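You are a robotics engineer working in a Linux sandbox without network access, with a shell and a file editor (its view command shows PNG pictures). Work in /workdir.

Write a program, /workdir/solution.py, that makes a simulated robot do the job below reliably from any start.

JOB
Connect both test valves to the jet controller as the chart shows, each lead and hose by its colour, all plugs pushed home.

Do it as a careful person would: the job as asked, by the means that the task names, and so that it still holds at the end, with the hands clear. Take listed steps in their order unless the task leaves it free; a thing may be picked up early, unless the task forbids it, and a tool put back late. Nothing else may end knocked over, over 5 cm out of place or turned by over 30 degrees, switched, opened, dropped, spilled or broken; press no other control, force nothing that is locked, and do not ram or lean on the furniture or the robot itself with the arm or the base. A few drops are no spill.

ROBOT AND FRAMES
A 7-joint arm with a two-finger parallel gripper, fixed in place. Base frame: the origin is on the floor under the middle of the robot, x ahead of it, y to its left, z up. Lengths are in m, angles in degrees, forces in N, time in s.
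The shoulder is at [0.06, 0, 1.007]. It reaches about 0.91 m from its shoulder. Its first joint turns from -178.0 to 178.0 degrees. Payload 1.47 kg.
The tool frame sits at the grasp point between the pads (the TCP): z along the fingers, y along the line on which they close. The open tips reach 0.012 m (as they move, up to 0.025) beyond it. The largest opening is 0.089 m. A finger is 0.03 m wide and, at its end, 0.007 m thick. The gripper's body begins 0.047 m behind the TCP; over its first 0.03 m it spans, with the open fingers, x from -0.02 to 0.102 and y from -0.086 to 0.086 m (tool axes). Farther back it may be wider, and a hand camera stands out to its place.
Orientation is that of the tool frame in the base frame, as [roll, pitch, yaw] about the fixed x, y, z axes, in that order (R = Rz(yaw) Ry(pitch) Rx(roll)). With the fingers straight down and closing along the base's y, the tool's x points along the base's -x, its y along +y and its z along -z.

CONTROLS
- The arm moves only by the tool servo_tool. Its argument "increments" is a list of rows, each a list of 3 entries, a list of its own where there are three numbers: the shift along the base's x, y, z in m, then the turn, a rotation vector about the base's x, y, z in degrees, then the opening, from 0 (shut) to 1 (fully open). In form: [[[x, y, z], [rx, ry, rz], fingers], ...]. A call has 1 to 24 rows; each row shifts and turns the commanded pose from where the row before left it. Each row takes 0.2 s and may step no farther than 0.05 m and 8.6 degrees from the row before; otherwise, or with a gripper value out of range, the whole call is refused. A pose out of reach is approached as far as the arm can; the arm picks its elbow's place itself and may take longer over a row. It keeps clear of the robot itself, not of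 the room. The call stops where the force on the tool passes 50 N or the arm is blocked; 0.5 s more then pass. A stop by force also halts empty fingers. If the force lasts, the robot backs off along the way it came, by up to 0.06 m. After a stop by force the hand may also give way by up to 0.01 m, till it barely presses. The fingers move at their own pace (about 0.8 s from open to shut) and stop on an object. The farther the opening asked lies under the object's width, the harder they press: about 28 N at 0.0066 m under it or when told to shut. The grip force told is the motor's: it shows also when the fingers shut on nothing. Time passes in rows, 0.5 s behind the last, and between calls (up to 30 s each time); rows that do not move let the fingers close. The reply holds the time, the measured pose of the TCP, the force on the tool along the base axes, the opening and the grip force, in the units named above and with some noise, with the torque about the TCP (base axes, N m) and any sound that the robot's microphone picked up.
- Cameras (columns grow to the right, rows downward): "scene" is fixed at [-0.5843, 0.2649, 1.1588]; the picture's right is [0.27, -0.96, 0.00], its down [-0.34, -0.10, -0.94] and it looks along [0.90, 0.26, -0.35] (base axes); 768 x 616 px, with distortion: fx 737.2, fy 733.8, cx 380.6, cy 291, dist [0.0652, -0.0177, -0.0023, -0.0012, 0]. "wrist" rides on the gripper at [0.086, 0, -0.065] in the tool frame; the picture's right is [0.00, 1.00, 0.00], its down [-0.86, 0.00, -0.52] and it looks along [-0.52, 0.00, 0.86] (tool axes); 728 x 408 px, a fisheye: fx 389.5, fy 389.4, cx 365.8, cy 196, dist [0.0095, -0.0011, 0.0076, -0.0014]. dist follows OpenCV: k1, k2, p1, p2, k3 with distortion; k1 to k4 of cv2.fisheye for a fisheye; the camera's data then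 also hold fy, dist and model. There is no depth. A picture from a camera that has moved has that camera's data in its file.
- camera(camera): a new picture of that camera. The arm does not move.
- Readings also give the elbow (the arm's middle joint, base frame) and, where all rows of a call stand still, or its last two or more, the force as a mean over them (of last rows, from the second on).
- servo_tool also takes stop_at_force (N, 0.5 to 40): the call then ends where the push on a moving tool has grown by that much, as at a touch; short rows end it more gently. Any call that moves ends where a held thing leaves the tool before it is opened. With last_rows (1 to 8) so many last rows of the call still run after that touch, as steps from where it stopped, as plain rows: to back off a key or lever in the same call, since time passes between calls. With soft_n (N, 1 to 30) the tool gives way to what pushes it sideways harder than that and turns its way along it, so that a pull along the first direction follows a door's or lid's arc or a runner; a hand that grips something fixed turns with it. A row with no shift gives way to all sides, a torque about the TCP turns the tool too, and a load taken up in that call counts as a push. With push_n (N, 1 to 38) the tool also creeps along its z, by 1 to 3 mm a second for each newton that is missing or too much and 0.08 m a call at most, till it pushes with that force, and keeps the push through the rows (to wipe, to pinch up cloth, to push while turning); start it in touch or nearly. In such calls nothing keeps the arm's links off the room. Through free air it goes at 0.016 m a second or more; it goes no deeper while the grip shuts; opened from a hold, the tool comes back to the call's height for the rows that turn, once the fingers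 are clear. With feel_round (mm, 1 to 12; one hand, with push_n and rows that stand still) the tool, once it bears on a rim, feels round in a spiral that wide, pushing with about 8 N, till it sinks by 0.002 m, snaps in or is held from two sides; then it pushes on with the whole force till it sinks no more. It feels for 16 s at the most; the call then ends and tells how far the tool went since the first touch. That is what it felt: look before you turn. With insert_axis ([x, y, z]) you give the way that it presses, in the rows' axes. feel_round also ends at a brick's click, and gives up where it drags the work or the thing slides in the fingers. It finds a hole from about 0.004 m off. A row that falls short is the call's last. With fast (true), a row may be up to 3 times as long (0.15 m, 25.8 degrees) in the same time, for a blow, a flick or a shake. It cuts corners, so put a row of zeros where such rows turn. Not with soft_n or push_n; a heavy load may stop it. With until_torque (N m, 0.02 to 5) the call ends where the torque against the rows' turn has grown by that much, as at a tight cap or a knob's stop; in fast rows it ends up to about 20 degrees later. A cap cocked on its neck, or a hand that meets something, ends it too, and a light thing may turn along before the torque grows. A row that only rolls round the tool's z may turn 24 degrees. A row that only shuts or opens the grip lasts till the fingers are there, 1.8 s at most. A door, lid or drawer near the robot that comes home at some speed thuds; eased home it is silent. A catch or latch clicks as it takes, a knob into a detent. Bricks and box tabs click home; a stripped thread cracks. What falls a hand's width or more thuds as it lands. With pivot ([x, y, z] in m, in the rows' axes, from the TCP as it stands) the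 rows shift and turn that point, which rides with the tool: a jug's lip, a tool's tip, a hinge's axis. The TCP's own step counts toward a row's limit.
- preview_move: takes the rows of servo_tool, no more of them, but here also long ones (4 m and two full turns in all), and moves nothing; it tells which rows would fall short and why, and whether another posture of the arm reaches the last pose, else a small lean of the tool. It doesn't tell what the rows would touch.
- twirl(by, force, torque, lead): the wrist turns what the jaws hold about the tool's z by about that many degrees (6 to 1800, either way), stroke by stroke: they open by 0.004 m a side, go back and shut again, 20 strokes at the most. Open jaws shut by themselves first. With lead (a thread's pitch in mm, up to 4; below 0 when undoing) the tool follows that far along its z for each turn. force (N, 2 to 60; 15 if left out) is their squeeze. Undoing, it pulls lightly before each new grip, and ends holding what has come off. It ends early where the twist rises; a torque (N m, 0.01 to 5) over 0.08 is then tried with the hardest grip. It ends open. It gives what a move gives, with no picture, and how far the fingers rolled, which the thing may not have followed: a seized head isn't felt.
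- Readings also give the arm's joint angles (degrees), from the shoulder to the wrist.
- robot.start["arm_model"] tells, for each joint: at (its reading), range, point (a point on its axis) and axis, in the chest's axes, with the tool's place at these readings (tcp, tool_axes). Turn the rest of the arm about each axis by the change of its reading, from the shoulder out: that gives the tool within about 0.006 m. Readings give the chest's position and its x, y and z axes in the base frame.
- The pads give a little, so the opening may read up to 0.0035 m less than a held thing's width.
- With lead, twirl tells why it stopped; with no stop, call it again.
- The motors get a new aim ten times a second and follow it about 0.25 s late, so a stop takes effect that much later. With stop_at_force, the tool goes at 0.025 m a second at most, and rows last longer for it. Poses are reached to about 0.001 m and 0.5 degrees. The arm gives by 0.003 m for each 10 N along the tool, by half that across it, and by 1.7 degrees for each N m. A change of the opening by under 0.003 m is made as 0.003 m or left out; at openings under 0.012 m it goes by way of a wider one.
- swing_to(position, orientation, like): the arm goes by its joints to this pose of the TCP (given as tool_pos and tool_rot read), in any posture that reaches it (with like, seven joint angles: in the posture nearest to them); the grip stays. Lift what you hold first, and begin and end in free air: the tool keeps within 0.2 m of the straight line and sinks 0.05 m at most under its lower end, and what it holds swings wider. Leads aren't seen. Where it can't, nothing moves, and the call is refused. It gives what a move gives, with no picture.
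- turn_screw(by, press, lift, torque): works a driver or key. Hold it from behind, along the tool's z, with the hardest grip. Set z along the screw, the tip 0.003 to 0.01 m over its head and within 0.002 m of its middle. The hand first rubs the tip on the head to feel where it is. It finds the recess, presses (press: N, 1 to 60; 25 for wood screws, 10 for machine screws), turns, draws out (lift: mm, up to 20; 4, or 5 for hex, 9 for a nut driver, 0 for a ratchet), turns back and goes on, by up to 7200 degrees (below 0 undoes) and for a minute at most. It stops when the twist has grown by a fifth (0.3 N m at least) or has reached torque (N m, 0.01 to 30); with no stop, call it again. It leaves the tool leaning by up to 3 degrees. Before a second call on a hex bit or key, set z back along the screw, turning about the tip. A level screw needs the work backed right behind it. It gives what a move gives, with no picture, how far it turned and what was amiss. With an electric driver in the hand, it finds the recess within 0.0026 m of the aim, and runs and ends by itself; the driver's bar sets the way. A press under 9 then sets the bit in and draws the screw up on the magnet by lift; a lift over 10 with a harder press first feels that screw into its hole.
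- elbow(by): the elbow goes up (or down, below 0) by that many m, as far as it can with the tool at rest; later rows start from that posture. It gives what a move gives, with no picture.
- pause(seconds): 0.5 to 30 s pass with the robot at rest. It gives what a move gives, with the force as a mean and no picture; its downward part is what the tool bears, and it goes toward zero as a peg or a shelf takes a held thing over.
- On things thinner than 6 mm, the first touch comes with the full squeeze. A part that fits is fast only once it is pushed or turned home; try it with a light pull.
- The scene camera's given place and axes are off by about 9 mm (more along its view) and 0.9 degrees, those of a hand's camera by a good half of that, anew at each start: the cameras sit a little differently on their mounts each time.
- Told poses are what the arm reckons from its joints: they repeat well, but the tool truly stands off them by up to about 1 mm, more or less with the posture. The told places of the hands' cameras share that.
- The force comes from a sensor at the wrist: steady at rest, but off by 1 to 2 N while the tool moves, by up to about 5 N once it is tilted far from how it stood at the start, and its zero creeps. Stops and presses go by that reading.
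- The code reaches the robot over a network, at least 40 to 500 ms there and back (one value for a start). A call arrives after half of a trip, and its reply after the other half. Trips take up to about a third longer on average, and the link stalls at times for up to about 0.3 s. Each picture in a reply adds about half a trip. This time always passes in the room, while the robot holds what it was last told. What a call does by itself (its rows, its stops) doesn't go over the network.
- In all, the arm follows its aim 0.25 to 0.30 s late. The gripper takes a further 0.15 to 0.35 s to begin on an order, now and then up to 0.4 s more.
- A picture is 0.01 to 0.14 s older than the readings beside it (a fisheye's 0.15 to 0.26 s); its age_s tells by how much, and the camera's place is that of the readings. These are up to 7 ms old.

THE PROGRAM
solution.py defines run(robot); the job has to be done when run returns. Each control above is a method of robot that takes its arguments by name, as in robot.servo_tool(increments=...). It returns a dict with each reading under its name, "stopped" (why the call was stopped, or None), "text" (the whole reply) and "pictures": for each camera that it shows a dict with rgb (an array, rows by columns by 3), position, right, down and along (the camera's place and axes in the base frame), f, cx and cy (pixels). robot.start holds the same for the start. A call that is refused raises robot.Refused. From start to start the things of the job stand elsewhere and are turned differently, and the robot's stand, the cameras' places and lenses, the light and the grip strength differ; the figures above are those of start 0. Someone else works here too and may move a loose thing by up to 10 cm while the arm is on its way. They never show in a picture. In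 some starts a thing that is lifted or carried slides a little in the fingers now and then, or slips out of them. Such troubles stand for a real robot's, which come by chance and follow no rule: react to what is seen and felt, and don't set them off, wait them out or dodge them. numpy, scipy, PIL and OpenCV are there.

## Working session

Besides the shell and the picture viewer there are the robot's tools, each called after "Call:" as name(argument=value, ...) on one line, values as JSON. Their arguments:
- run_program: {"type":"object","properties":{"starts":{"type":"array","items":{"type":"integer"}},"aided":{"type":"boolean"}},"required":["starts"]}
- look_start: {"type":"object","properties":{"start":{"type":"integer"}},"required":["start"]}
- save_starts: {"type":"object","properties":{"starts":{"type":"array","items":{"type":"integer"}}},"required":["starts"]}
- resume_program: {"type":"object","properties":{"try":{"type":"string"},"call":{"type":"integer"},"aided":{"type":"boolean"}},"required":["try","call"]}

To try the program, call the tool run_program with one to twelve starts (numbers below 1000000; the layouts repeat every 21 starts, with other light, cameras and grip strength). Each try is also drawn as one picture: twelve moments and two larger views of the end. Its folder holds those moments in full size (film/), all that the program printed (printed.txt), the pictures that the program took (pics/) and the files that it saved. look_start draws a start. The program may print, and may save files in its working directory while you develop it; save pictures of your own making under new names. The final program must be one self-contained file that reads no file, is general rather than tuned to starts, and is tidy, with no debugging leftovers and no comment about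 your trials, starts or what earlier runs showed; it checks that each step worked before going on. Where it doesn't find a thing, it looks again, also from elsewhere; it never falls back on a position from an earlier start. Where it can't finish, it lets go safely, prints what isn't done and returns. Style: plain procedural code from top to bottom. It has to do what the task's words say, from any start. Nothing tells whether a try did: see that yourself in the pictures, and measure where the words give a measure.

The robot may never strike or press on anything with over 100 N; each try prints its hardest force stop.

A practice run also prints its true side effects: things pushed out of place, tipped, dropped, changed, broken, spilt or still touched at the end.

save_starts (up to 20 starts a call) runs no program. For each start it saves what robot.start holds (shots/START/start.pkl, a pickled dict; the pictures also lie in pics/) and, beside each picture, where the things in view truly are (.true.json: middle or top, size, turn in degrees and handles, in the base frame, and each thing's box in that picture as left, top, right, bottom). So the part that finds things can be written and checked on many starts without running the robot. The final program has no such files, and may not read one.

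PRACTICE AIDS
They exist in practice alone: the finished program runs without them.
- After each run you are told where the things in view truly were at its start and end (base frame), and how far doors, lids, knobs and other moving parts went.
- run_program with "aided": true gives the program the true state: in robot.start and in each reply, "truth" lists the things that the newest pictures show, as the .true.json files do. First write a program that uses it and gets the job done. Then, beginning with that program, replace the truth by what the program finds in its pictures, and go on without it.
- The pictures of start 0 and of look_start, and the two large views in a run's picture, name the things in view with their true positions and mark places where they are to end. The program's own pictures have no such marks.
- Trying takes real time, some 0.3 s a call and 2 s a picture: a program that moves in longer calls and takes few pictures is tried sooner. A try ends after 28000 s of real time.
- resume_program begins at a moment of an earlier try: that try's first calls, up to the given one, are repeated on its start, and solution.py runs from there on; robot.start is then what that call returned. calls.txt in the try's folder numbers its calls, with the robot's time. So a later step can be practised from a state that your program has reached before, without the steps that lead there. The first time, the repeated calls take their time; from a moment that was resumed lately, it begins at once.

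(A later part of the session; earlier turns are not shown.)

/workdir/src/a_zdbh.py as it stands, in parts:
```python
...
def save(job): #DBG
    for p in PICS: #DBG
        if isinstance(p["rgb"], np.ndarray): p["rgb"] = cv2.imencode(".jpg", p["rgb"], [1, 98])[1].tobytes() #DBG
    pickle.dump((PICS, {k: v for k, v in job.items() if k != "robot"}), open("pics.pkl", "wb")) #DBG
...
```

```bash
cd /workdir && sed -n 460,900p solution.py
```

```text
    ways = np.array(list(itertools.product(*([(0, -1, 1)] * 3 + [(0, -1, 1) if free else (0,)] * 2))))
    for step in (0.003, 0.0015, 0.0007, 0.0003):
        for _ in range(12):
            poses = pose + step * np.column_stack([
                np.outer(ways[:, 0], level(pose[3])) + np.outer(ways[:, 1], level(pose[3] + 90)) + np.outer(ways[:, 3], UP),
                ways[:, 2] * 2500, ways[:, 4] * 2500])
            poses[:, :3] += (plug_axis(poses) - plug_axis(pose)) * PLUG_BODY / 2
            scores = plug_scores(views, colour, poses)
            if scores.max() <= scores[0] + 1e-4:
                break
            pose = poses[np.argmax(scores)]
    return scores.max(), pose


def bench_grid(job, middle, half, step):
    """A level grid of points at a lying plug's height, square to the row."""
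    origin, frame = row_frame(job)
    along, inward = (np.arange(-size, size + 1e-9, step) for size in half)
    grid = middle + along[:, None, None] * frame[:, 0] + inward[None, :, None] * frame[:, 1]
    grid[..., 2] = origin[2] + PLUG_RADIUS
    return grid


def find_plugs(job, view, colour, middle, half):
    """The loose plugs of a colour in a patch of the bench: a list of (score, pose), the best first."""
    step = 0.0015
    grid = bench_grid(job, middle, half, step)
    thick = cv2.GaussianBlur(np.nan_to_num(read_map(view, colour, grid)), (0, 0), 0.005 / step)
    peaks = np.argwhere((thick > 0.45) & (thick == ndimage.maximum_filter(thick, 9)))
    found = []
    for row, column in sorted(peaks, key=lambda peak: -thick[tuple(peak)])[:10]:
        poses = np.array([(*(grid[row, column] + level(heading) * ahead), heading, 0.0)
                          for heading in range(0, 360, 12) for ahead in np.arange(0.009, 0.028, 0.003)])
        found.append(refine_plug([view], colour, poses[np.argmax(plug_scores([view], colour, poses))], False))
    kept = []
    for score, pose in sorted(found, key=lambda one: -one[0]):
        if score > 0.3 and all(np.linalg.norm(plug_middle(pose) - plug_middle(other)) > 0.012 for _, other in kept):
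            kept.append((score, pose))
    return kept


def plug_middle(pose):
    return pose[:3] - plug_axis(pose) * PLUG_BODY / 2


def band_shift(view, colour, front, axis, way, reach):
    """How far along a way a plug sits from where it is thought to be, by its metal band; None if none is seen."""
    across = unit(np.cross(axis, view["place"] - front))
    angles = np.radians(np.arange(-36, 37, 6))[:, None]
    arc = front + PLUG_RADIUS * (np.sin(angles) * across + np.cos(angles) * np.cross(across, axis))
    shifts = np.arange(-reach, reach, 0.0002)

    def tone(at):
        return np.nan_to_num(np.log(sample(view, arc + at * axis + shifts[:, None, None] * way) + 0.05)) @ TONES[colour]

    def unlike(*places):
        tones = np.array([tone(at) for at in places])
        change = ramp(tones - body, 0.05, 0.6) if colour == "black" else ramp(tones / np.maximum(body, 0.3), 0.9, 0.2)
        return change.mean((0, 2))

    body = np.median([tone(at) for at in (-0.011, -0.014, -0.017)], axis=0)
    strength = unlike(-0.0067, -0.005, -0.0033) - 0.8 * unlike(-0.0085, -0.010, -0.013) - 0.4 * unlike(-0.0015)
    best = (strength > strength.max() - 0.05) & (np.abs(shifts - shifts[np.argmax(strength)]) < 0.002)
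    return shifts[best].mean() if strength.max() > 0.15 else None


def plug_seen(view, colour, front, axis):
    """Tells whether a plug of a colour sticks in a socket, home or not, by its body and its boot."""
    across = unit(np.cross(axis, view["place"] - front))

    def strip(first, last, half):
        along, side = np.linspace(first, last, 7)[:, None, None], np.linspace(-half, half, 7)[:, None]
        return np.nan_to_num(sample(view, front + along * axis + side * across), nan=1.0)

    body, boot = strip(-0.026, -0.021, 0.004), strip(-0.040, -0.035, 0.002)
    dark = np.median(boot.max(2).min(1)) < 0.4
    return dark if colour == "black" else np.median(np.log(body + 0.05) @ TONES[colour]) > 0.45


def crowding(view, colours, points):
    """The part of each row of points that cables cover or the view does not show."""
    return np.minimum(sum(np.nan_to_num(read_map(view, colour, points), nan=1.0) for colour in colours), 1).mean(1)


def find_cable(job, view, colour, middle, half):
    """Where a cable runs straight in a patch of the bench: its points, their headings and the crowding beside them."""
    grid = bench_grid(job, middle, half, 0.002) - 0.003 * UP
    points = grid[read_map(view, colour, grid) > 0.6][:20000]
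    if not len(points):
        return points, np.zeros(0), np.zeros(0)
    ways, steps = np.arange(0, 180, 6), np.linspace(-0.015, 0.015, 7)
    lines = np.array([np.nan_to_num(read_map(view, colour, points[:, None] + np.outer(steps, level(way)))).mean(1)
                      for way in ways])
    votes = np.maximum(lines - lines.max(0) + 0.1, 0).T @ np.exp(2j * np.radians(ways))
    headings = np.degrees(np.angle(votes)) / 2
    along = np.column_stack([np.cos(np.radians(headings)), np.sin(np.radians(headings)), 0 * headings])
    beside = [points + along * step + np.cross(UP, along) * side
              for step in steps for side in (-0.018, -0.014, -0.010, -0.006, 0.006, 0.010, 0.014, 0.018)]
    straight = lines.max(0) > 0.7
    return points[straight], headings[straight], crowding(view, CHART, np.stack(beside, 1))[straight]


# ---------------------------------------------------------------- moving and looking

def note(job, reply):
    """Keeps the readings of a reply."""
    job["reply"] = reply
    job["place"] = np.array(reply["tool_pos"])
    job["axes"] = Rotation.from_euler("xyz", reply["tool_rot"], degrees=True).as_matrix()
    job["width"] = reply["grip_width"]
    job["force"] = np.array(reply["ft_force"])
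    job["sounds"] += str(reply.get("heard") or "")
    return reply


def servo(job, rows, **options):
    """Runs rows of (shift, turn) with the present grip; returns "stopped" or "short" if they ended early."""
    rows = [[list(map(float, shift)), list(map(float, spin)), job["grip"]] for shift, spin in rows]
    for first in range(0, len(rows), 24):
        reply = note(job, job["robot"].servo_tool(increments=rows[first:first + 24], **options))
        if reply["stopped"]:
            return "stopped"
        if any(name.startswith("out of reach") for name in reply):
            return "short"
    return None


def still(count):
    return [(np.zeros(3), np.zeros(3))] * count


def move(job, place, angles=None, step=0.04, rest=0, **options):
    """Goes straight to a place and (heading, lean, roll); returns why it ended early, or None.

    Headings are not wrapped: they tell which way round the wrist turns.
    """
    start = np.array(job["angles"], float)
    end = start if angles is None else np.array(angles, float)
    slack = Rotation.from_matrix(job["axes"] @ hand_axes(*start).T).as_rotvec()
    swing = np.abs(end - start).sum() + np.degrees(np.linalg.norm(slack))
    count = int(np.ceil(max(np.linalg.norm(place - job["place"]) / step, swing / 8.0, 1)))
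    rows, before = [], job["axes"]
    for part in np.arange(1, count + 1) / count:
        axes = Rotation.from_rotvec(slack * (1 - part)).as_matrix() @ hand_axes(*(start + (end - start) * part))
        rows.append(((place - job["place"]) / count, Rotation.from_matrix(axes @ before.T).as_rotvec(degrees=True)))
        before = axes
    ended = servo(job, rows + still(rest), **options)
    if ended:
        passed = start + np.outer(np.linspace(0, 1, 2 * count + 1), end - start)
        end = max(passed, key=lambda one: np.sum(hand_axes(*one) * job["axes"]))
    job["angles"] = end
    return ended


def travel(job, place, angles, rest=0):
    """Goes through free air, by way of a reachable pose halfway where the straight way falls short."""
    ended = move(job, place, angles, rest=rest)
    for _ in range(3):
        if ended == "short":
            halfway = (job["place"] + place) / 2
            halfway[2] = max(job["place"][2], place[2])
            move(job, halfway, tilt_to_reach(halfway, (job["angles"] + angles) / 2))
            ended = move(job, place, angles, rest=rest)
    if ended:
        raise Trouble("the arm did not get where it was sent")


def settle(job, place, angles=None, within=0.0008):
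    """Goes to a place nearby and corrects what the arm falls short by."""
    for _ in range(3):
        move(job, place, angles, step=0.02)
        if np.linalg.norm(job["place"] - place) < within:
            return
    if np.linalg.norm(job["place"] - place) > 0.004:
        raise Trouble("the hand did not get where it was sent")


def feel_to(job, place, angles=None, force=4.0, step=0.02):
    """Moves slowly and stops at a lasting touch; tells whether it got there."""
    zero = job["force"]
    for _ in range(6):
        start = job["place"]
        if not move(job, place, angles, step=step, stop_at_force=force):
            return True
        if np.linalg.norm(job["place"] - start) < 0.003 or np.linalg.norm(job["force"] - zero) > force:
            break
    return False


def set_opening(job, width):
    job["grip"] = float(np.clip(width / FULL_OPENING, 0, 1))
    servo(job, still(2))


def rise_clear(job):
    """Draws the hand straight back until the fingertips are above the equipment."""
    for _ in range(3):
        missing = row_frame(job)[0][2] + CLEAR_HEIGHT - job["place"][2]
        if missing > 0.01:
            move(job, job["place"] + job["axes"][:, 2] / job["axes"][2, 2] * missing, step=0.025)


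def square_elbow(job):
    """Brings the elbow back into the upright plane through the wrist, with the hand high in the air."""
    joints = job["reply"]["joint angles"]
    if abs(joints[2]) > 45:
        around = bearing(job["place"])
        like = [around, 0.0, 0.0, 100.0, 0.0, 85.0, around + 180 - job["angles"][0]]
        try:
            note(job, job["robot"].swing_to(position=job["reply"]["tool_pos"], orientation=job["reply"]["tool_rot"],
                                            like=list(map(float, like))))
        except job["robot"].Refused as refusal:
            print(f"The elbow stays as it is: {refusal}")


def look(job):
    """A new view from the hand camera."""
    reply = job["robot"].camera(camera="wrist")
    view = make_view(reply["pictures"]["wrist"])
    view["hand"] = (job["place"], job["axes"], job["width"])
    return mounted(view, job["mount"])


def look_at(job, target, heading, lean, distance, roll=0.0):
    """Aims the camera at a target and takes a view, tilting the hand further where it has to."""
    for more in TILTS:
        angles = np.add((heading, lean, roll), (0, *more))
        place = target - hand_axes(*angles) @ (CAMERA_PLACE + CAMERA_ALONG * distance)
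        if reachable(place, angles, 0.006):
            break
    else:
        raise Trouble("a place to look from is out of reach")
    while "row" in job and (clearance(job, place, hand_axes(*angles), FULL_OPENING) < 0.015
                            or place[2] < row_frame(job)[0][2] + 0.09):
        place = place + 0.005 * UP
    travel(job, place, angles, rest=2)
    return look(job)


def find_sockets(job):
    """Finds the row of sockets from above, then measures it and the camera's mount from close by."""
    for x, y in ((0.26, 0.40), (0.18, 0.45), (0.36, 0.42), (0.26, 0.30), (0.08, 0.42)):
        travel(job, np.array([x, y, 1.13]), (90 if x > 0.2 else 110, 0, 0), rest=2)
        found = find_row(look(job), 0.785)
        if found is None:
            continue
        middle, heading = found
        along = np.cross(level(heading), UP)
        views = [look_at(job, middle + along * at, heading + swing, lean, distance)
                 for at, swing, lean, distance in SURVEY]
        fitted = adjust(views, {"heading": heading, "origins": np.tile(middle, (3, 1))})
        move(job, job["place"] + 0.06 * UP)
        if fitted is not None:
            job["row"], job["mount"] = fitted
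            return
    raise Trouble("the sockets were not found")


def begin(robot):
    """The record that all steps share: the robot, its last readings and what is known so far."""
    job = {"robot": robot, "grip": 1.0, "mount": np.zeros(6), "sounds": "",
           "filled": [], "pushed": set(), "pinched": []}
    note(job, robot.start)
    joints = robot.start["joint angles"]
    heading = np.degrees(np.arctan2(-job["axes"][1, 0], -job["axes"][0, 0]))
    unwrapped = joints[0] + joints[2] - joints[6] + 180
    job["angles"] = np.array([unwrapped + wrap(heading - unwrapped), 0, 0])
    return job


# ---------------------------------------------------------------- picking up a plug

def overview(job, at=0.0):
    """A view of the bench from high above a place along the row."""
    origin, frame = row_frame(job)
    rise_clear(job)
    place = origin + frame @ (at, -0.19, 0.36) if at == 0 else origin + frame @ (at, -0.10, 0.29)
    job["grip"] = 1.0
    travel(job, place, tilt_to_reach(place, (max(job["row"]["heading"], bearing(place) + 22), -6, 0)), rest=2)
    view = look(job)
    if at == 0:
        job["overview"] = with_maps(job, view, CABLE_GAIN)
    square_elbow(job)
    return with_maps(job, view)


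def on_bench(job, pose):
    origin, frame = row_frame(job)
    along, inward, _ = (plug_middle(pose) - origin) @ frame
    return abs(along) < BENCH_HALF and inward > -BENCH_DEPTH - 0.02


def close_view(job, target, heading, roll=0.0):
    return look_at(job, target, wrist_heading(target, heading), -12, 0.21, roll)


def measure_plug(job, colour, pose):
    """Measures a lying plug from close by, in two views; returns its pose, or None."""
    views = []
    for roll in (-14, 14):
        views.append(with_maps(job, close_view(job, plug_middle(pose), pose[3], roll)))
        found = find_plugs(job, views[-1], colour, plug_middle(pose), (0.04, 0.04))
        if found:
            pose = found[0][1]
        elif roll > 0:
            return None
    score, pose = refine_plug(views, colour, pose, True)
    # Neither end of the body can lie under the bench top.
    middle, lying = plug_middle(pose), row_frame(job)[0][2] + PLUG_RADIUS
    steepest = np.degrees(np.arcsin(np.clip((middle[2] - lying - 0.001) / (PLUG_BODY / 2), 0, 1)))
    pose[4] = np.clip(pose[4], -steepest, steepest)
    middle[2] = middle[2] if steepest > 0 else lying
    pose[:3] = middle + plug_axis(pose) * PLUG_BODY / 2
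    return pose if score > 0.55 else None


def plan_grasp(job, pose):
    """The hand's place, angles and opening for gripping at a pose on the bench, or None where there is no room."""
    floor = row_frame(job)[0][2]
    heading = wrist_heading(pose[:3], pose[3])
    tilts = sorted(itertools.product((0, 6, 12, 18, 24, -6), range(-18, 19, 3)),
                   key=lambda tilt: abs(tilt[0]) + 1.5 * abs(tilt[1]))
    for room, (lean, roll) in itertools.product((0.004, 0.001), tilts):
        angles = np.array([heading, lean + np.clip(pose[4], -15, 15), roll])
        axes = hand_axes(*angles)
        opening = GRIP_OPENING if abs(roll) < 10 else TIGHT_OPENING
        point = pose[:3] + plug_axis(pose) * 0.0002 * abs(lean)
        tips = np.concatenate([block_points(block) for block in hand_blocks(opening)[[0, 5]]])
        to_floor = ((point + tips @ axes.T)[:, 2].min() - floor) / -axes[2, 2]
        place = point + axes[:, 2] * min(to_floor, 0.008 - finger_tip(opening))
        if (to_floor + finger_tip(opening) > 0.002
                and all(reachable(place - axes[:, 2] * up, angles) for up in (0, HOVER))
                and all(clearance(job, place - axes[:, 2] * up, axes, opening) > room
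                        for up in (0, 0.01, 0.02, 0.035, 0.05))):
            return place, angles, opening
    return None


def reach_down(job, place, angles, opening):
    """Brings the open fingers down to a place on the bench, or as far as they get without pressing."""
    axes = hand_axes(*angles)
    down = axes[:, 2]
    job["grip"] = opening / FULL_OPENING
    travel(job, place - down * HOVER, angles)
    near = place - down * 0.018
    roomy = all(clearance(job, near - down * up, axes, opening) > 0.008 for up in (0, 0.02, 0.04, 0.06))
    if roomy or feel_to(job, near):
        settle(job, near, angles, 0.0015 if opening > TIGHT_OPENING else 0.0007)
        move(job, place + down * 0.002, step=0.004, stop_at_force=3.0)


def shut(job):
    """Shuts the fingers and waits till they are at rest."""
    set_opening(job, 0.0)
    for _ in range(3):
        if job["reply"]["gripper_force"] > 12:
            break
        servo(job, still(2))


def pick_up(job, pose):
    """Takes a lying plug; returns where it sits in the hand (x, z, rise), or None."""
    grip = np.concatenate([pose[:3] - plug_axis(pose) * GRIP_BACK, pose[3:]])
    plan = plan_grasp(job, grip)
    if plan is None:
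        return None
    reach_down(job, *plan)
    for _ in range(2):
        down = job["axes"][:, 2]
        depth = finger_tip(2 * PLUG_RADIUS) - (grip[:3] - job["place"]) @ down
        if depth < 0.0005:
            break
        shut(job)
        if abs(job["width"] - 2 * PLUG_RADIUS) < 0.0013:
            job["least_width"] = 2 * PLUG_RADIUS - 0.0015
            front = (pose[:3] - job["place"]) @ job["axes"]
            return np.array([front[0], front[2], np.degrees(np.arcsin(-plug_axis(pose) @ down))])
        # A cable beside the plug stays out of the grip where the fingertips pass over it.
        too_wide = job["width"] > 2 * PLUG_RADIUS
        set_opening(job, plan[2] + 0.003)
        if not too_wide or depth < 0.003:
            break
        settle(job, job["place"] - down * (depth - 0.002))
    rise_clear(job)
    return None


def take_plug(job, colour):
    """Finds a loose plug of a colour and takes it.

    Returns where it sits in the hand, or None, and the plugs that were found but could not be taken.
    """
    origin, frame = row_frame(job)
    tried, stuck = [], []
    for at in (0.0, -0.27, 0.25):
        found = find_plugs(job, overview(job, at), colour, origin - 0.06 * frame[:, 1], (BENCH_HALF, 0.21))
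        found = [(score, pose) for score, pose in found if score > 0.45 and on_bench(job, pose)][:3]
        # Sure finds come first, and of those the plug that needs the least turn.
        found.sort(key=lambda one: wrist_heading(one[1][:3], one[1][3]) + 3000 * max(0.62 - one[0], 0))
        for score, rough in found:
            if any(np.linalg.norm(plug_middle(rough) - other) < 0.015 for other in tried) or (stuck and score < 0.6):
                continue
            tried.append(plug_middle(rough))
            try:
                pose = measure_plug(job, colour, rough)
                held = None if pose is None else pick_up(job, pose)
            except Trouble as trouble:
                print(f"A {colour} plug was not taken: {trouble}")
                pose, held = rough if score > 0.62 else None, None
                rise_clear(job)
            if held is not None:
                return held, stuck
            if pose is not None:
                stuck.append(pose)
        if stuck:
            break
    return None, stuck


# ---------------------------------------------------------------- carrying a plug

def held_front(held):
    return np.array([held[0], 0.0, held[1]])


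def socket_pose(job, name, held):
    """The hand's place and angles with the held plug home in a socket."""
    socket, inward = socket_places(job["row"])[name], level(job["row"]["heading"])
    for roll in sorted(range(-39, 40, 3), key=abs):
        angles = np.array([job["row"]["heading"], -held[2], roll])
        axes = hand_axes(*angles)
        place = socket - axes @ held_front(held)
        if reachable(place, angles) and reachable(place - inward * 0.03 - axes[:, 2] * 0.09, angles):
            return place, angles
    raise Trouble(f"{name} is out of reach")


def approach_pose(job, name, held):
    """The hand's place and angles above the spot from which a socket is approached."""
    home, angles = socket_pose(job, name, held)
    return home - level(job["row"]["heading"]) * (PLUG_PIN + 0.03) - hand_axes(*angles)[:, 2] * 0.075, angles
```

```bash
cd /workdir && sed -n 900,1313p solution.py
```

```text
    return home - level(job["row"]["heading"]) * (PLUG_PIN + 0.03) - hand_axes(*angles)[:, 2] * 0.075, angles


def check_grip(job):
    if job["width"] < job["least_width"]:
        raise Trouble("it slipped out of the fingers")


def tow(job, place, angles=None, stage=0.08, step=0.04):
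    """Carries what the hand holds in short stages, slowly where its cable pulls; tells whether it got there."""
    start, first = job["place"], np.array(job["angles"], float)
    last = first if angles is None else np.array(angles, float)
    count = int(np.ceil(max(np.linalg.norm(place - start) / stage, np.abs(last - first).max() / 45, 1)))
    for index in range(1, count + 1):
        goal, turned = start + (place - start) * index / count, first + (last - first) * index / count
        if index < count and not reachable(goal, turned):
            turned = tilt_to_reach(goal, turned)
        pull = np.linalg.norm(job["force"])
        ended = move(job, goal, turned, step) if pull < 2.5 else None if feel_to(job, goal, turned, 6.0) else "stopped"
        check_grip(job)
        if ended == "stopped" or np.linalg.norm(job["force"]) > max(12.0, pull):
            return False
    if ended:
        move(job, place, last)
    return np.linalg.norm(job["place"] - place) < 0.02


def lift(job):
    """Lifts what the hand holds above the equipment."""
    missing = row_frame(job)[0][2] + CLEAR_HEIGHT - job["place"][2]
    if not tow(job, job["place"] + job["axes"][:, 2] / job["axes"][2, 2] * missing):
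        raise Trouble("the cable is caught")


def barest_spot(job, colour, along):
    """Where on the bench, at a place along the row, a plug is best laid: on bare top, and in easy reach."""
    origin, frame = row_frame(job)
    others = [other for other in CHART if other != colour]

    def cost(spot):
        patch = bench_grid(job, spot, (0.035, 0.022), 0.002).reshape(1, -1, 3)
        in_reach = all(reachable(spot + up * UP - 0.02 * frame[:, 1], (job["row"]["heading"] + 90, 0, 0))
                       for up in (0.025, HOVER))
        return crowding(job["overview"], others, patch)[0] + abs((spot - origin) @ frame[:, 1] + 0.11) + 2 * (not in_reach)

    nearest = -0.04 if abs(along) > 0.31 else -0.09
    return min((origin + frame @ (along, inward, 0) for inward in np.arange(-0.17, nearest + 1e-6, 0.01)), key=cost)


def draw_out(job, colour):
    """Pulls the held cable lengthwise from under the cables that are plugged in; tells whether it came."""
    origin, frame = row_frame(job)
    along, inward, _ = (job["place"] - origin) @ frame
    side = 1.0 if level(job["angles"][0]) @ frame[:, 0] > 0 else -1.0
    loops_end = max(side * SOCKETS[name][1] for name in job["filled"])
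    for far in np.arange(min(loops_end + CABLE_LENGTHS[colour], 0.5), side * along + 0.03, -0.02):
        place = origin + frame @ (side * far, np.clip(inward, -0.19, -0.08), CLEAR_HEIGHT)
        for lean in (0, 10, 20):
            angles = (wrist_heading(place, job["row"]["heading"] - side * 90), lean, 0)
            if reachable(place, angles, 0.02):
                return tow(job, place, angles)
    return True


def lay_on_top(job, colour, name, held):
    """Lifts the held cable till it hangs free, and lays it down over the others, toward a socket."""
    length = CABLE_LENGTHS[colour]
    for nearer, swing in itertools.product(np.arange(0, 0.2, 0.03), range(0, 91, 15)):
        spot = barest_spot(job, colour, SOCKETS[name][1] - length + 0.075 + nearer)
        angles = np.array([job["row"]["heading"] + swing, 45, 0])
        top = spot + level(angles[0]) * 0.028 + (length + 0.035) * UP
        if reachable(top, angles, 0.02) and reachable(top - 0.13 * UP, angles, 0.02):
            break
    else:
        raise Trouble("there is no room to lift the cable")
    # The far plug slides in under the hand and leaves the bench; a fast rise would set it swinging.
    if not (tow(job, top - 0.13 * UP, angles, stage=0.07) and feel_to(job, top, angles, 6.0, step=0.003)):
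        raise Trouble("the cable is caught")
    check_grip(job)
    # Trailing the far plug's pin lightly over the bench stills it and tips it over the right way.
    servo(job, still(20))
    for across, down, step in ((0.045, 0.02, 0.0012), (0.125, 0.042, 0.003), (0.185, 0.085, 0.007)):
        place = top + across * row_frame(job)[1][:, 0] - down * UP
        move(job, place, tilt_to_reach(place, angles), step=step)
    above, last = approach_pose(job, name, held)
    halfway = (job["place"] + above) / 2
    for place, turned in ((halfway, tilt_to_reach(halfway, (angles + last) / 2)), (above, last)):
        if not tow(job, place, turned, stage=0.25, step=0.016):
            raise Trouble("the cable is caught")


def carry(job, name, held):
    """Takes the held plug to the front of a socket, turning it so that its cable swings round in front."""
    origin, frame = row_frame(job)
    above, angles = approach_pose(job, name, held)
    stops = []
    if job["angles"][0] > angles[0] + 210:
        goal = (above - origin) @ frame[:, 0]
        beside = np.clip((job["place"] - origin) @ frame[:, 0], goal + 0.03, goal + 0.15)
        for along, inward, swing in ((beside, -0.20, 180), (goal, -0.17, 70)):
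            place = origin + frame @ (along, inward, CLEAR_HEIGHT)
            stops.append((place, tilt_to_reach(place, (angles[0] + swing, 0, 0))))
    if stops or np.linalg.norm(above - job["place"]) > 0.01:
        stops.append((above, angles))
    stops.append((socket_pose(job, name, held)[0] - frame[:, 1] * (PLUG_PIN + 0.012), angles))
    if not all(tow(job, place, angles) for place, angles in stops):
        raise Trouble("the cable is caught")


def put_down(job):
    """Lays whatever the hand holds on the bench in front of the equipment, and lets go."""
    if job["grip"] == 0 and job["width"] > 0.002:
        origin, frame = row_frame(job)
        along, inward, height = (job["place"] - origin) @ frame
        spot = origin + frame @ (along, np.clip(inward, -0.18, -0.10), min(height, CLEAR_HEIGHT))
        if height < 0.10:
            feel_to(job, spot, force=8.0)
        else:
            move(job, spot)
        low = job["place"] * (1, 1, 0) + (origin[2] + 0.026) * UP
        feel_to(job, low, (job["angles"][0], np.clip(job["angles"][1], -10, 20), job["angles"][2]), force=3.0)
    set_opening(job, GRIP_OPENING)
    rise_clear(job)


# ---------------------------------------------------------------- freeing a plug that can't be taken where it lies

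def plan_pinch(job, view, colour, middle, half, end, near):
    """The best pose and grasp for pinching a cable near a point, facing the cable's end, or None."""
    points, headings, crowded = find_cable(job, view, colour, middle, half)
    shunned = [(end, 0.06)] + [(point, 0.025) for point in job["pinched"][-4:]]
    for index in np.argsort(np.linalg.norm(points - near, axis=1) + 0.8 * crowded):
        point, heading = points[index], headings[index]
        if len(shunned) < 30 and all(np.linalg.norm(point - other) > radius for other, radius in shunned):
            shunned.append((point, 0.008))
            pose = np.array([*point, heading if level(heading) @ (end - point) > 0 else heading + 180, 0.0])
            plan = plan_grasp(job, pose)
            if plan is not None:
                return pose, plan
    return None


def pinch_cable(job, colour, stuck, anchor):
    """Pinches a cable near a stuck plug, or else far from a point; returns the pinch's pose and the cable's end."""
    origin, frame = row_frame(job)
    view = with_maps(job, overview(job), CABLE_GAIN)
    patch = origin - (BENCH_DEPTH / 2 + 0.002) * frame[:, 1], (BENCH_HALF, BENCH_DEPTH / 2 - 0.008)
    if stuck:
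        end = stuck[0][:3]
    else:
        points = find_cable(job, view, colour, *patch)[0]
        if not len(points):
            raise Trouble("the cable was not found")
        end = points[np.argmax(np.linalg.norm(points - anchor, axis=1))]
        end = end + unit((end - anchor) * (1, 1, 0)) * 0.05
    choice = plan_pinch(job, view, colour, *patch, end, end)
    if choice is not None:
        point = choice[0][:3]
        view = with_maps(job, close_view(job, point, choice[0][3]), CABLE_GAIN)
        choice = plan_pinch(job, view, colour, point, (0.04, 0.04), end, point)
        job["pinched"].append(point if choice is None else choice[0][:3])
    if choice is None:
        raise Trouble("there is no room to take the cable")
    reach_down(job, *choice[1])
    if np.linalg.norm(job["place"] - choice[1][0]) > 0.005:
        raise Trouble("the fingers met something beside the cable")
    shut(job)
    job["least_width"] = 0.002
    check_grip(job)
    return choice[0], end


def free_plug(job, colour, stuck):
    """Takes a cable behind a plug that is hemmed in or hidden, and lays that end on the open bench."""
    origin, frame = row_frame(job)
    plugged = [name for name in CHART[colour] if name in job["filled"]]
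    anchor = socket_places(job["row"])[(plugged or CHART[colour])[-1]] - frame[:, 1] * (PLUG_BODY + PLUG_BOOT)
    pose, end = pinch_cable(job, colour, stuck, anchor)
    along, leash, tail = -0.28, np.inf, np.linalg.norm(end - pose[:3])
    # A cable with one end plugged in is never led farther from its socket than it lay.
    if plugged:
        along = max(SOCKETS[plugged[0]][1] - CABLE_LENGTHS[colour] + 0.11, -0.35)
        leash = 0.97 * np.linalg.norm(pose[:3] - anchor)
        tail = max(tail, CABLE_LENGTHS[colour] - leash - 0.08)
    height = min(max(tail + 0.04, CLEAR_HEIGHT), SOCKET_HEIGHT + 0.02 + 0.85 * leash, 0.3)
    spot, heading = barest_spot(job, colour, along), job["row"]["heading"] + 90
    for point, up, facing in ((pose[:3], 0.07, pose[3]), (pose[:3], height, pose[3]),
                              (spot, height, heading), (spot + 0.9 * tail * frame[:, 0], 0.05, heading)):
        outward = (point - anchor) * (1, 1, 0)
        room = np.sqrt(max(leash ** 2 - (up - 0.02 - SOCKET_HEIGHT) ** 2, 0.0))
        place = anchor + unit(outward) * min(np.linalg.norm(outward), room) + (up - SOCKET_HEIGHT) * UP
        angles = job["angles"] if up == 0.07 else tilt_to_reach(place, (wrist_heading(place, facing), 0, 0))
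        if clearance(job, place, hand_axes(*angles), job["width"]) < 0.002 or not tow(job, place, angles):
            break
    put_down(job)


# ---------------------------------------------------------------- plugging in

def check_hold(job, colour, held):
    """Where the plug sits in the hand now, by a look at its metal band."""
    across_sight = np.array([0.6, 0.8, 0.0])
    axis = job["axes"] @ (-np.cos(np.radians(held[2])), 0, -np.sin(np.radians(held[2])))
    shift = band_shift(look(job), colour, job["place"] + job["axes"] @ held_front(held), axis,
                       job["axes"] @ held_front(across_sight), 0.009)
    if shift is None or abs(shift - BAND_OFFSET) < 0.002:
        return held
    if abs(shift - BAND_OFFSET) > 0.005:
        raise Trouble("the plug slid in the fingers")
    return held + across_sight * (shift - BAND_OFFSET)


def pin_depth(job, name, held):
    """How deep the held plug's pin is in a socket, by the hand's pose."""
    front = job["place"] + job["axes"] @ held_front(held)
    return PLUG_PIN + (front - socket_places(job["row"])[name]) @ level(job["row"]["heading"])


def press(job, force, rows, **options):
    """Pushes toward the sockets with a force."""
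    servo(job, still(rows), push_n=force, insert_axis=list(map(float, level(job["row"]["heading"]))), **options)


def tip_plug(job, name, degrees):
    """Tips the held plug's nose up about a socket's mouth, while pushing it in."""
    along, inward, _ = row_frame(job)[1].T
    count = int(np.ceil(abs(degrees) / 2))
    servo(job, [(np.zeros(3), along * degrees / count)] * count + still(1), push_n=14.0, insert_axis=list(map(float, inward)),
          pivot=list(map(float, socket_places(job["row"])[name] - job["place"])))


def work_in(job, name, held):
    """Works a pin that has found its hole in, as far as it goes with a moderate push."""
    if pin_depth(job, name, held) < 0.0075:
        press(job, 13.0, 5, soft_n=2.0)
    # The height at which the hand found the hole tells how far the plug's nose droops in the fingers.
    mouth = job["place"] + job["axes"] @ (held_front(held) - (0.009, 0, 0))
    droop = np.clip((mouth[2] - socket_places(job["row"])[name][2] - 0.0003) / 0.0005, -7, 7)
    if abs(droop) > (2.5 if pin_depth(job, name, held) < 0.0075 else 5):
        tip_plug(job, name, droop)
    if pin_depth(job, name, held) < 0.0075:
        press(job, 19.0, 5, soft_n=2.0)
    for degrees in (4, -8, -4):
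        if pin_depth(job, name, held) < 0.0062:
            tip_plug(job, name, degrees if droop > 0 else -degrees)


def enter(job, name, held):
    """Feels the pin into the socket, deep enough for the plug to stay; returns how deep it is."""
    inward = level(job["row"]["heading"])
    home, angles = socket_pose(job, name, held)
    for off in (0.0, 0.004, -0.004):
        settle(job, home - inward * (PLUG_PIN + 0.004) + off * UP, angles)
        move(job, home - inward * 0.005 + off * UP, step=0.004, stop_at_force=6.0)
        if pin_depth(job, name, held) < 0.0025:
            press(job, 9.0, 3, feel_round=6.0)
        if pin_depth(job, name, held) > 0.002:
            work_in(job, name, held)
        check_grip(job)
        if pin_depth(job, name, held) > 0.006:
            return pin_depth(job, name, held)
        servo(job, [(-inward * (pin_depth(job, name, held) + 0.008) / 5, np.zeros(3))] * 5, soft_n=2.0)
    raise Trouble(f"the plug did not go into {name}")


def bear_on(job, home):
    """Pushes the plug in front of the shut fingers harder and harder; tells whether it is home."""
    inward = level(job["row"]["heading"])
    for _ in range(2):
        press(job, 38.0, 8, soft_n=2.0)
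        if "snap" in job["sounds"]:
            break
    for _ in range(5):
        if "snap" not in job["sounds"] and -job["force"] @ inward < 44:
            servo(job, [(inward * 0.002, np.zeros(3))] + still(1))
    beyond = (job["place"] - home) @ inward
    return "snap" in job["sounds"] or (0.003 < beyond < 0.007 and -job["force"] @ inward > 35)


def push_home(job, name, gap):
    """Shuts the fingers behind the body of a plug that stands out by a gap, and pushes it home."""
    along, inward, _ = row_frame(job)[1].T
    home, angles = socket_pose(job, name, (-SHOULDER_BACK, 0.0, 0.0))
    for _ in range(3):
        settle(job, home - inward * gap, angles, 0.0015)
        shut(job)
        if job["width"] < 0.011:
            break
        set_opening(job, GRIP_OPENING)
        gap += 0.004
    if 0.003 < job["width"] < 0.011:
        done = bear_on(job, home)
        # A plug that is cocked in its socket comes free when its tail is rocked under the push.
        for way in (UP, along):
            if not done and -job["force"] @ inward > 30:
                rocking = [-0.004 * inward] + [way * step for step in [0.001] * 6 + [-0.001] * 8 + [0.001] * 2]
                servo(job, [(shift, np.zeros(3)) for shift in rocking])
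                done = bear_on(job, home)
        servo(job, [(-inward * 0.003, np.zeros(3))] * 4, soft_n=2.0)
        if done or "snap" in job["sounds"]:
            job["pushed"].add(name)
    set_opening(job, GRIP_OPENING)


def plug_in(job, colour, name, held):
    """Takes the held plug from the bench to a socket and pushes it home."""
    lift(job)
    if not any(end in job["filled"] for end in CHART[colour]):
        if job["filled"] and not draw_out(job, colour):
            raise Trouble("the cable is caught")
        lay_on_top(job, colour, name, held)
    carry(job, name, held)
    held = check_hold(job, colour, held)
    job["sounds"] = ""
    job["filled"].append(name)
    depth = enter(job, name, held)
    set_opening(job, GRIP_OPENING)
    push_home(job, name, max(PLUG_PIN - depth, 0.0))
    rise_clear(job)


def connect(job, colour):
    """Tries once to plug in a loose end of a cable, or to bring that end where it can be taken."""
    left, right = CHART[colour]
    name = left if right in job["filled"] else right
    try:
        held, stuck = take_plug(job, colour)
        if held is None:
            free_plug(job, colour, stuck)
        else:
            plug_in(job, colour, name, held)
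    except Trouble as trouble:
        print(f"{colour} to {name}: {trouble}")
        put_down(job)
    if name in job["filled"] and name not in job["pushed"]:
        inspect(job, [name])


# ---------------------------------------------------------------- checking the result

def plug_gap(job, view, name):
    """How far the plug in a socket stands out from home; None where no plug of its colour is seen there."""
    colour = next(colour for colour, names in CHART.items() if name in names)
    socket, inward = socket_places(job["row"])[name], level(job["row"]["heading"])
    seen = plug_seen(view, colour, socket, inward)
    shift = band_shift(view, colour, socket - inward * 0.005, inward, inward, 0.008)
    if not seen:
        return None
    return 0.0 if shift is None else 0.005 - shift


def push_again(job, name, gap):
    """Comes down behind a plug that stands out of its socket and pushes it home."""
    home, angles = socket_pose(job, name, (-SHOULDER_BACK - gap, 0.0, 0.0))
    rise_clear(job)
    job["grip"], job["sounds"] = GRIP_OPENING / FULL_OPENING, ""
    try:
        travel(job, home - hand_axes(*angles)[:, 2] * HOVER, angles)
        if feel_to(job, home):
            push_home(job, name, gap)
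    except Trouble as trouble:
        print(f"The plug in {name} was not pushed: {trouble}")
    rise_clear(job)


def inspect(job, names):
    """Looks at neighbouring sockets, pushes home the plugs that stand out, and notes which are empty."""
    heading = job["row"]["heading"]
    target = np.mean([socket_places(job["row"])[name] for name in names], axis=0) - level(heading) * 0.015
    doubtful, seen = [name for name in names if name in job["filled"]], set()
    for swing, lean in ((0, 0), (25, -10), (10, 15)):
        if not doubtful:
            break
        rise_clear(job)
        job["grip"] = 1.0
        view = look_at(job, target, max(heading, bearing(target) + 10) + swing, lean, 0.21)
        for name, gap in [(name, plug_gap(job, view, name)) for name in doubtful]:
            if gap is None:
                continue
            seen.add(name)
            if gap > 0.0023 or name not in job["pushed"]:
                job["pushed"].discard(name)
                push_again(job, name, max(gap, 0.003))
            if name in job["pushed"]:
                doubtful.remove(name)
    for name in doubtful:
        job["pushed"].discard(name)
        if name not in seen:
            job["filled"].remove(name)


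# ---------------------------------------------------------------- the job

def run(robot):
    job = begin(robot)
    row = sorted(SOCKETS, key=lambda name: -SOCKETS[name][1])
    try:
        find_sockets(job)
        for _ in range(3):
            for colour, names in CHART.items():
                for _ in range(6):
                    if not all(name in job["filled"] for name in names):
                        connect(job, colour)
            for pair in zip(row[::2], row[1::2]):
                inspect(job, pair)
            if len(job["pushed"]) == len(SOCKETS):
                break
        overview(job)
    except (Trouble, robot.Refused) as trouble:
        print(f"Giving up: {trouble}")
        if "row" in job:
            put_down(job)
    missing = [name for name in SOCKETS if name not in job["pushed"]]
    print("Not done: no plug is home in " + ", ".join(missing) if missing else "All eight plugs are home.")
```

```bash
cd /workdir && awk '{printf "%s:%s%s ", $1, $2, substr($4,1,1); if (NR%14==0) print ""}' runs/029_start216/calls.txt; echo; ls runs/029_start216/pics | grep png | tr '\n' ' '; for d in runs/028_* runs/029_*; do echo; echo -n "$d: "; cat $d/printed.txt | tr '\n' '|'; done
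```

```text
1:5.5s 2:8.6s 3:8.8c 4:12.2s 5:12.4c 6:15.8s 7:16.0c 8:19.2s 9:19.3c 10:22.7s 11:22.8c 12:25.2s 13:25.3c 14:27.5s 
15:27.6c 16:30.2s 17:30.4c 18:32.9s 19:36.0s 20:36.1c 21:40.3s 22:40.4c 23:42.5s 24:42.6c 25:44.4s 26:46.1s 27:47.9s 28:49.6s 
29:50.7s 30:51.8s 31:53.7s 32:55.6s 33:57.5s 34:63.1s 35:67.8s 36:72.5s 37:78.0s 38:82.2s 39:87.8s 40:89.2s 41:92.1s 42:94.6s 
43:97.1s 44:98.4s 45:98.6c 46:99.6s 47:101.2s 48:102.9s 49:104.8s 50:106.0s 51:106.8s 52:107.8s 53:109.5s 54:111.9s 55:113.4s 56:115.6s 
57:117.3s 58:120.0s 59:120.2c 60:123.7s 61:123.8c 62:125.9s 63:126.0c 64:128.3s 65:130.0s 66:132.0s 67:133.5s 68:134.6s 69:135.7s 70:137.2s 
71:138.7s 72:140.0s 73:140.1c 74:141.1s 75:142.7s 76:144.5s 77:146.4s 78:147.5s 79:148.4s 80:149.9s 81:152.2s 82:153.7s 83:155.6s 84:157.3s 
85:159.8s 86:159.9c 87:164.1s 88:164.2c 89:166.3s 90:166.4c 91:168.3s 92:170.1s 93:172.1s 94:173.8s 95:174.9s 96:176.0s 97:177.1s 98:178.6s 
99:180.1s 100:181.6s 101:183.1s 102:184.6s 103:190.1s 104:194.7s 105:199.4s 106:204.9s 107:209.0s 108:214.5s 109:216.0s 110:218.9s 111:221.9s 112:225.0s 
113:226.2s 114:226.4c 115:227.4s 116:229.4s 117:230.9s 118:232.0s 119:233.5s 120:236.5s 121:238.1s 122:240.0s 123:241.8s 124:244.5s 125:244.7c 126:248.0s 
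127:248.1c 128:250.2s 129:250.3c 130:252.1s 131:253.8s 132:255.5s 133:257.2s 134:260.4s 135:261.5s 136:263.0s 137:264.5s 138:265.7s 139:265.9c 140:266.9s 
141:268.6s 142:270.3s 143:272.2s 144:273.6s 145:274.4s 146:276.1s 147:278.5s 148:280.0s 149:282.1s 150:283.8s 151:286.3s 152:286.4c 153:290.8s 154:290.9c 
155:292.9s 156:293.1c 157:295.4s 158:297.1s 159:298.0s 160:298.9s 161:301.0s 162:302.5s 163:303.8s 164:305.0s 165:306.3s 166:307.4s 167:308.5s 168:310.3s 
169:312.0s 170:313.6s 171:319.2s 172:323.9s 173:328.6s 174:334.1s 175:338.4s 176:343.9s 177:345.4s 178:348.3s 179:351.0s 180:353.3s 181:354.6s 182:354.7c 
183:355.8s 184:356.7s 185:358.3s 186:360.1s 187:362.0s 188:363.1s 189:364.0s 190:365.7s 191:368.0s 192:370.3s 193:371.8s 194:374.0s 195:375.7s 196:378.2s 
197:378.3c 198:381.9s 199:382.0c 200:384.0s 201:384.4c 202:386.1s 203:387.8s 204:389.8s 205:391.9s 206:393.2s 207:394.3s 208:395.8s 209:397.4s 210:398.5s 
211:398.6c 212:399.6s 213:401.1s 214:402.8s 215:405.1s 216:406.2s 217:407.1s 218:408.8s 219:411.2s 220:412.7s 221:414.6s 222:416.3s 223:419.2s 224:419.4c 
225:423.5s 226:423.6c 227:425.5s 228:425.8c 229:427.9s 230:429.6s 231:431.6s 232:433.3s 233:434.4s 234:435.6s 235:436.7s 236:437.8s 237:439.7s 238:441.1s 
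239:442.4s 240:443.7s 241:445.0s 242:446.3s 243:451.8s 244:456.5s 245:461.1s 246:466.6s 247:470.7s 248:476.3s 249:477.8s 250:480.7s 251:484.0s 252:487.2s 
253:488.5s 254:488.7c 255:489.8s 256:491.4s 257:493.1s 258:494.8s 259:496.7s 260:498.0s 261:498.9s 262:500.3s 263:502.6s 264:504.9s 265:506.5s 266:508.6s 
267:510.3s 268:512.8s 269:513.0c 270:516.7s 271:516.8c 272:518.8s 273:519.0c 274:521.3s 275:523.0s 276:525.2s 277:526.9s 278:528.0s 279:529.2s 280:530.9s 
281:532.6s 282:533.8s 283:534.0c 284:535.0s 285:535.9s 286:537.5s 287:554.8s 288:556.5s 289:558.2s 290:560.1s 291:561.3s 292:562.2s 293:563.9s 294:566.1s 
295:568.5s 296:570.0s 297:572.1s 298:573.8s 299:576.9s 300:577.1c 301:578.8s 302:584.1s 303:585.0s 304:586.5s 305:588.8s 306:591.2s 307:592.5s 308:594.0s 
309:596.0s 310:597.8s 311:599.5s 312:599.7c 313:601.5s 314:601.6c 315:603.7s 316:603.8c 317:606.8s 318:607.0c 
000_scene.png 000_wrist.png 004_wrist.png 007_wrist.png 009_wrist.png 012_wrist.png 014_wrist.png 017_wrist.png 019_wrist.png 022_wrist.png 026_wrist.png 028_wrist.png 031_wrist.png 059_wrist.png 077_wrist.png 079_wrist.png 081_wrist.png 093_wrist.png 108_wrist.png 111_wrist.png 113_wrist.png 142_wrist.png 154_wrist.png 156_wrist.png 159_wrist.png 170_wrist.png 184_wrist.png 186_wrist.png 188_wrist.png 218_wrist.png 234_wrist.png 236_wrist.png 238_wrist.png 249_wrist.png 263_wrist.png 265_wrist.png 267_wrist.png 296_wrist.png 312_wrist.png 314_wrist.png 316_wrist.png 327_wrist.png 345_wrist.png 358_wrist.png 360_wrist.png 362_wrist.png 364_wrist.png 
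runs/028_start210: All eight plugs are home.|
runs/028_start212: All eight plugs are home.|
runs/028_start213: All eight plugs are home.|
runs/028_start214: All eight plugs are home.|
runs/028_start217: All eight plugs are home.|
runs/028_start218: All eight plugs are home.|
runs/028_start219: All eight plugs are home.|
runs/028_start220: All eight plugs are home.|
runs/028_start221: All eight plugs are home.|
runs/028_start222: All eight plugs are home.|
runs/028_start225: All eight plugs are home.|
runs/028_start230: All eight plugs are home.|
runs/029_start211: All eight plugs are home.|
runs/029_start215: All eight plugs are home.|
runs/029_start216: All eight plugs are home.|
runs/029_start223: All eight plugs are home.|
runs/029_start224: All eight plugs are home.|
runs/029_start226: All eight plugs are home.|
runs/029_start227: All eight plugs are home.|
runs/029_start228: All eight plugs are home.|
runs/029_start229: All eight plugs are home.|
```

```bash
cd /workdir && python3 -c "
from PIL import Image
ims=[Image.open(f'runs/029_start216/pics/{n}_wrist.png') for n in (345,358,360,362)]
w,h=ims[0].size
o=Image.new('RGB',(2*w,2*h))
for i,m in enumerate(ims): o.paste(m,((i%2)*w,(i//2)*h))
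o.save('/tmp/end216.png')
"; cmp solution.py runs/029_start216/solution.py && cmp solution.py old/final1.py && echo same
```

```text
same
```

View /tmp/end216.png

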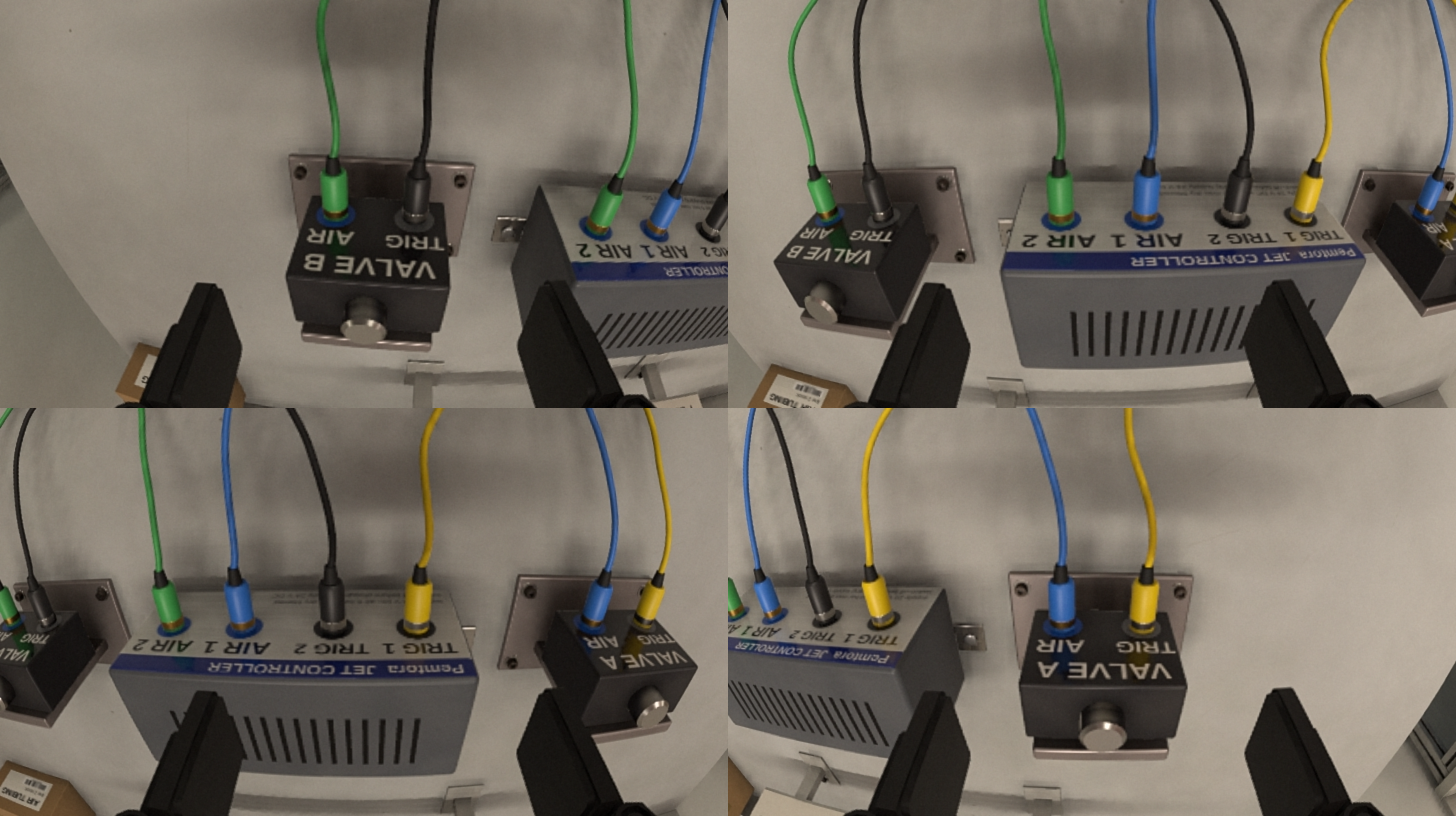

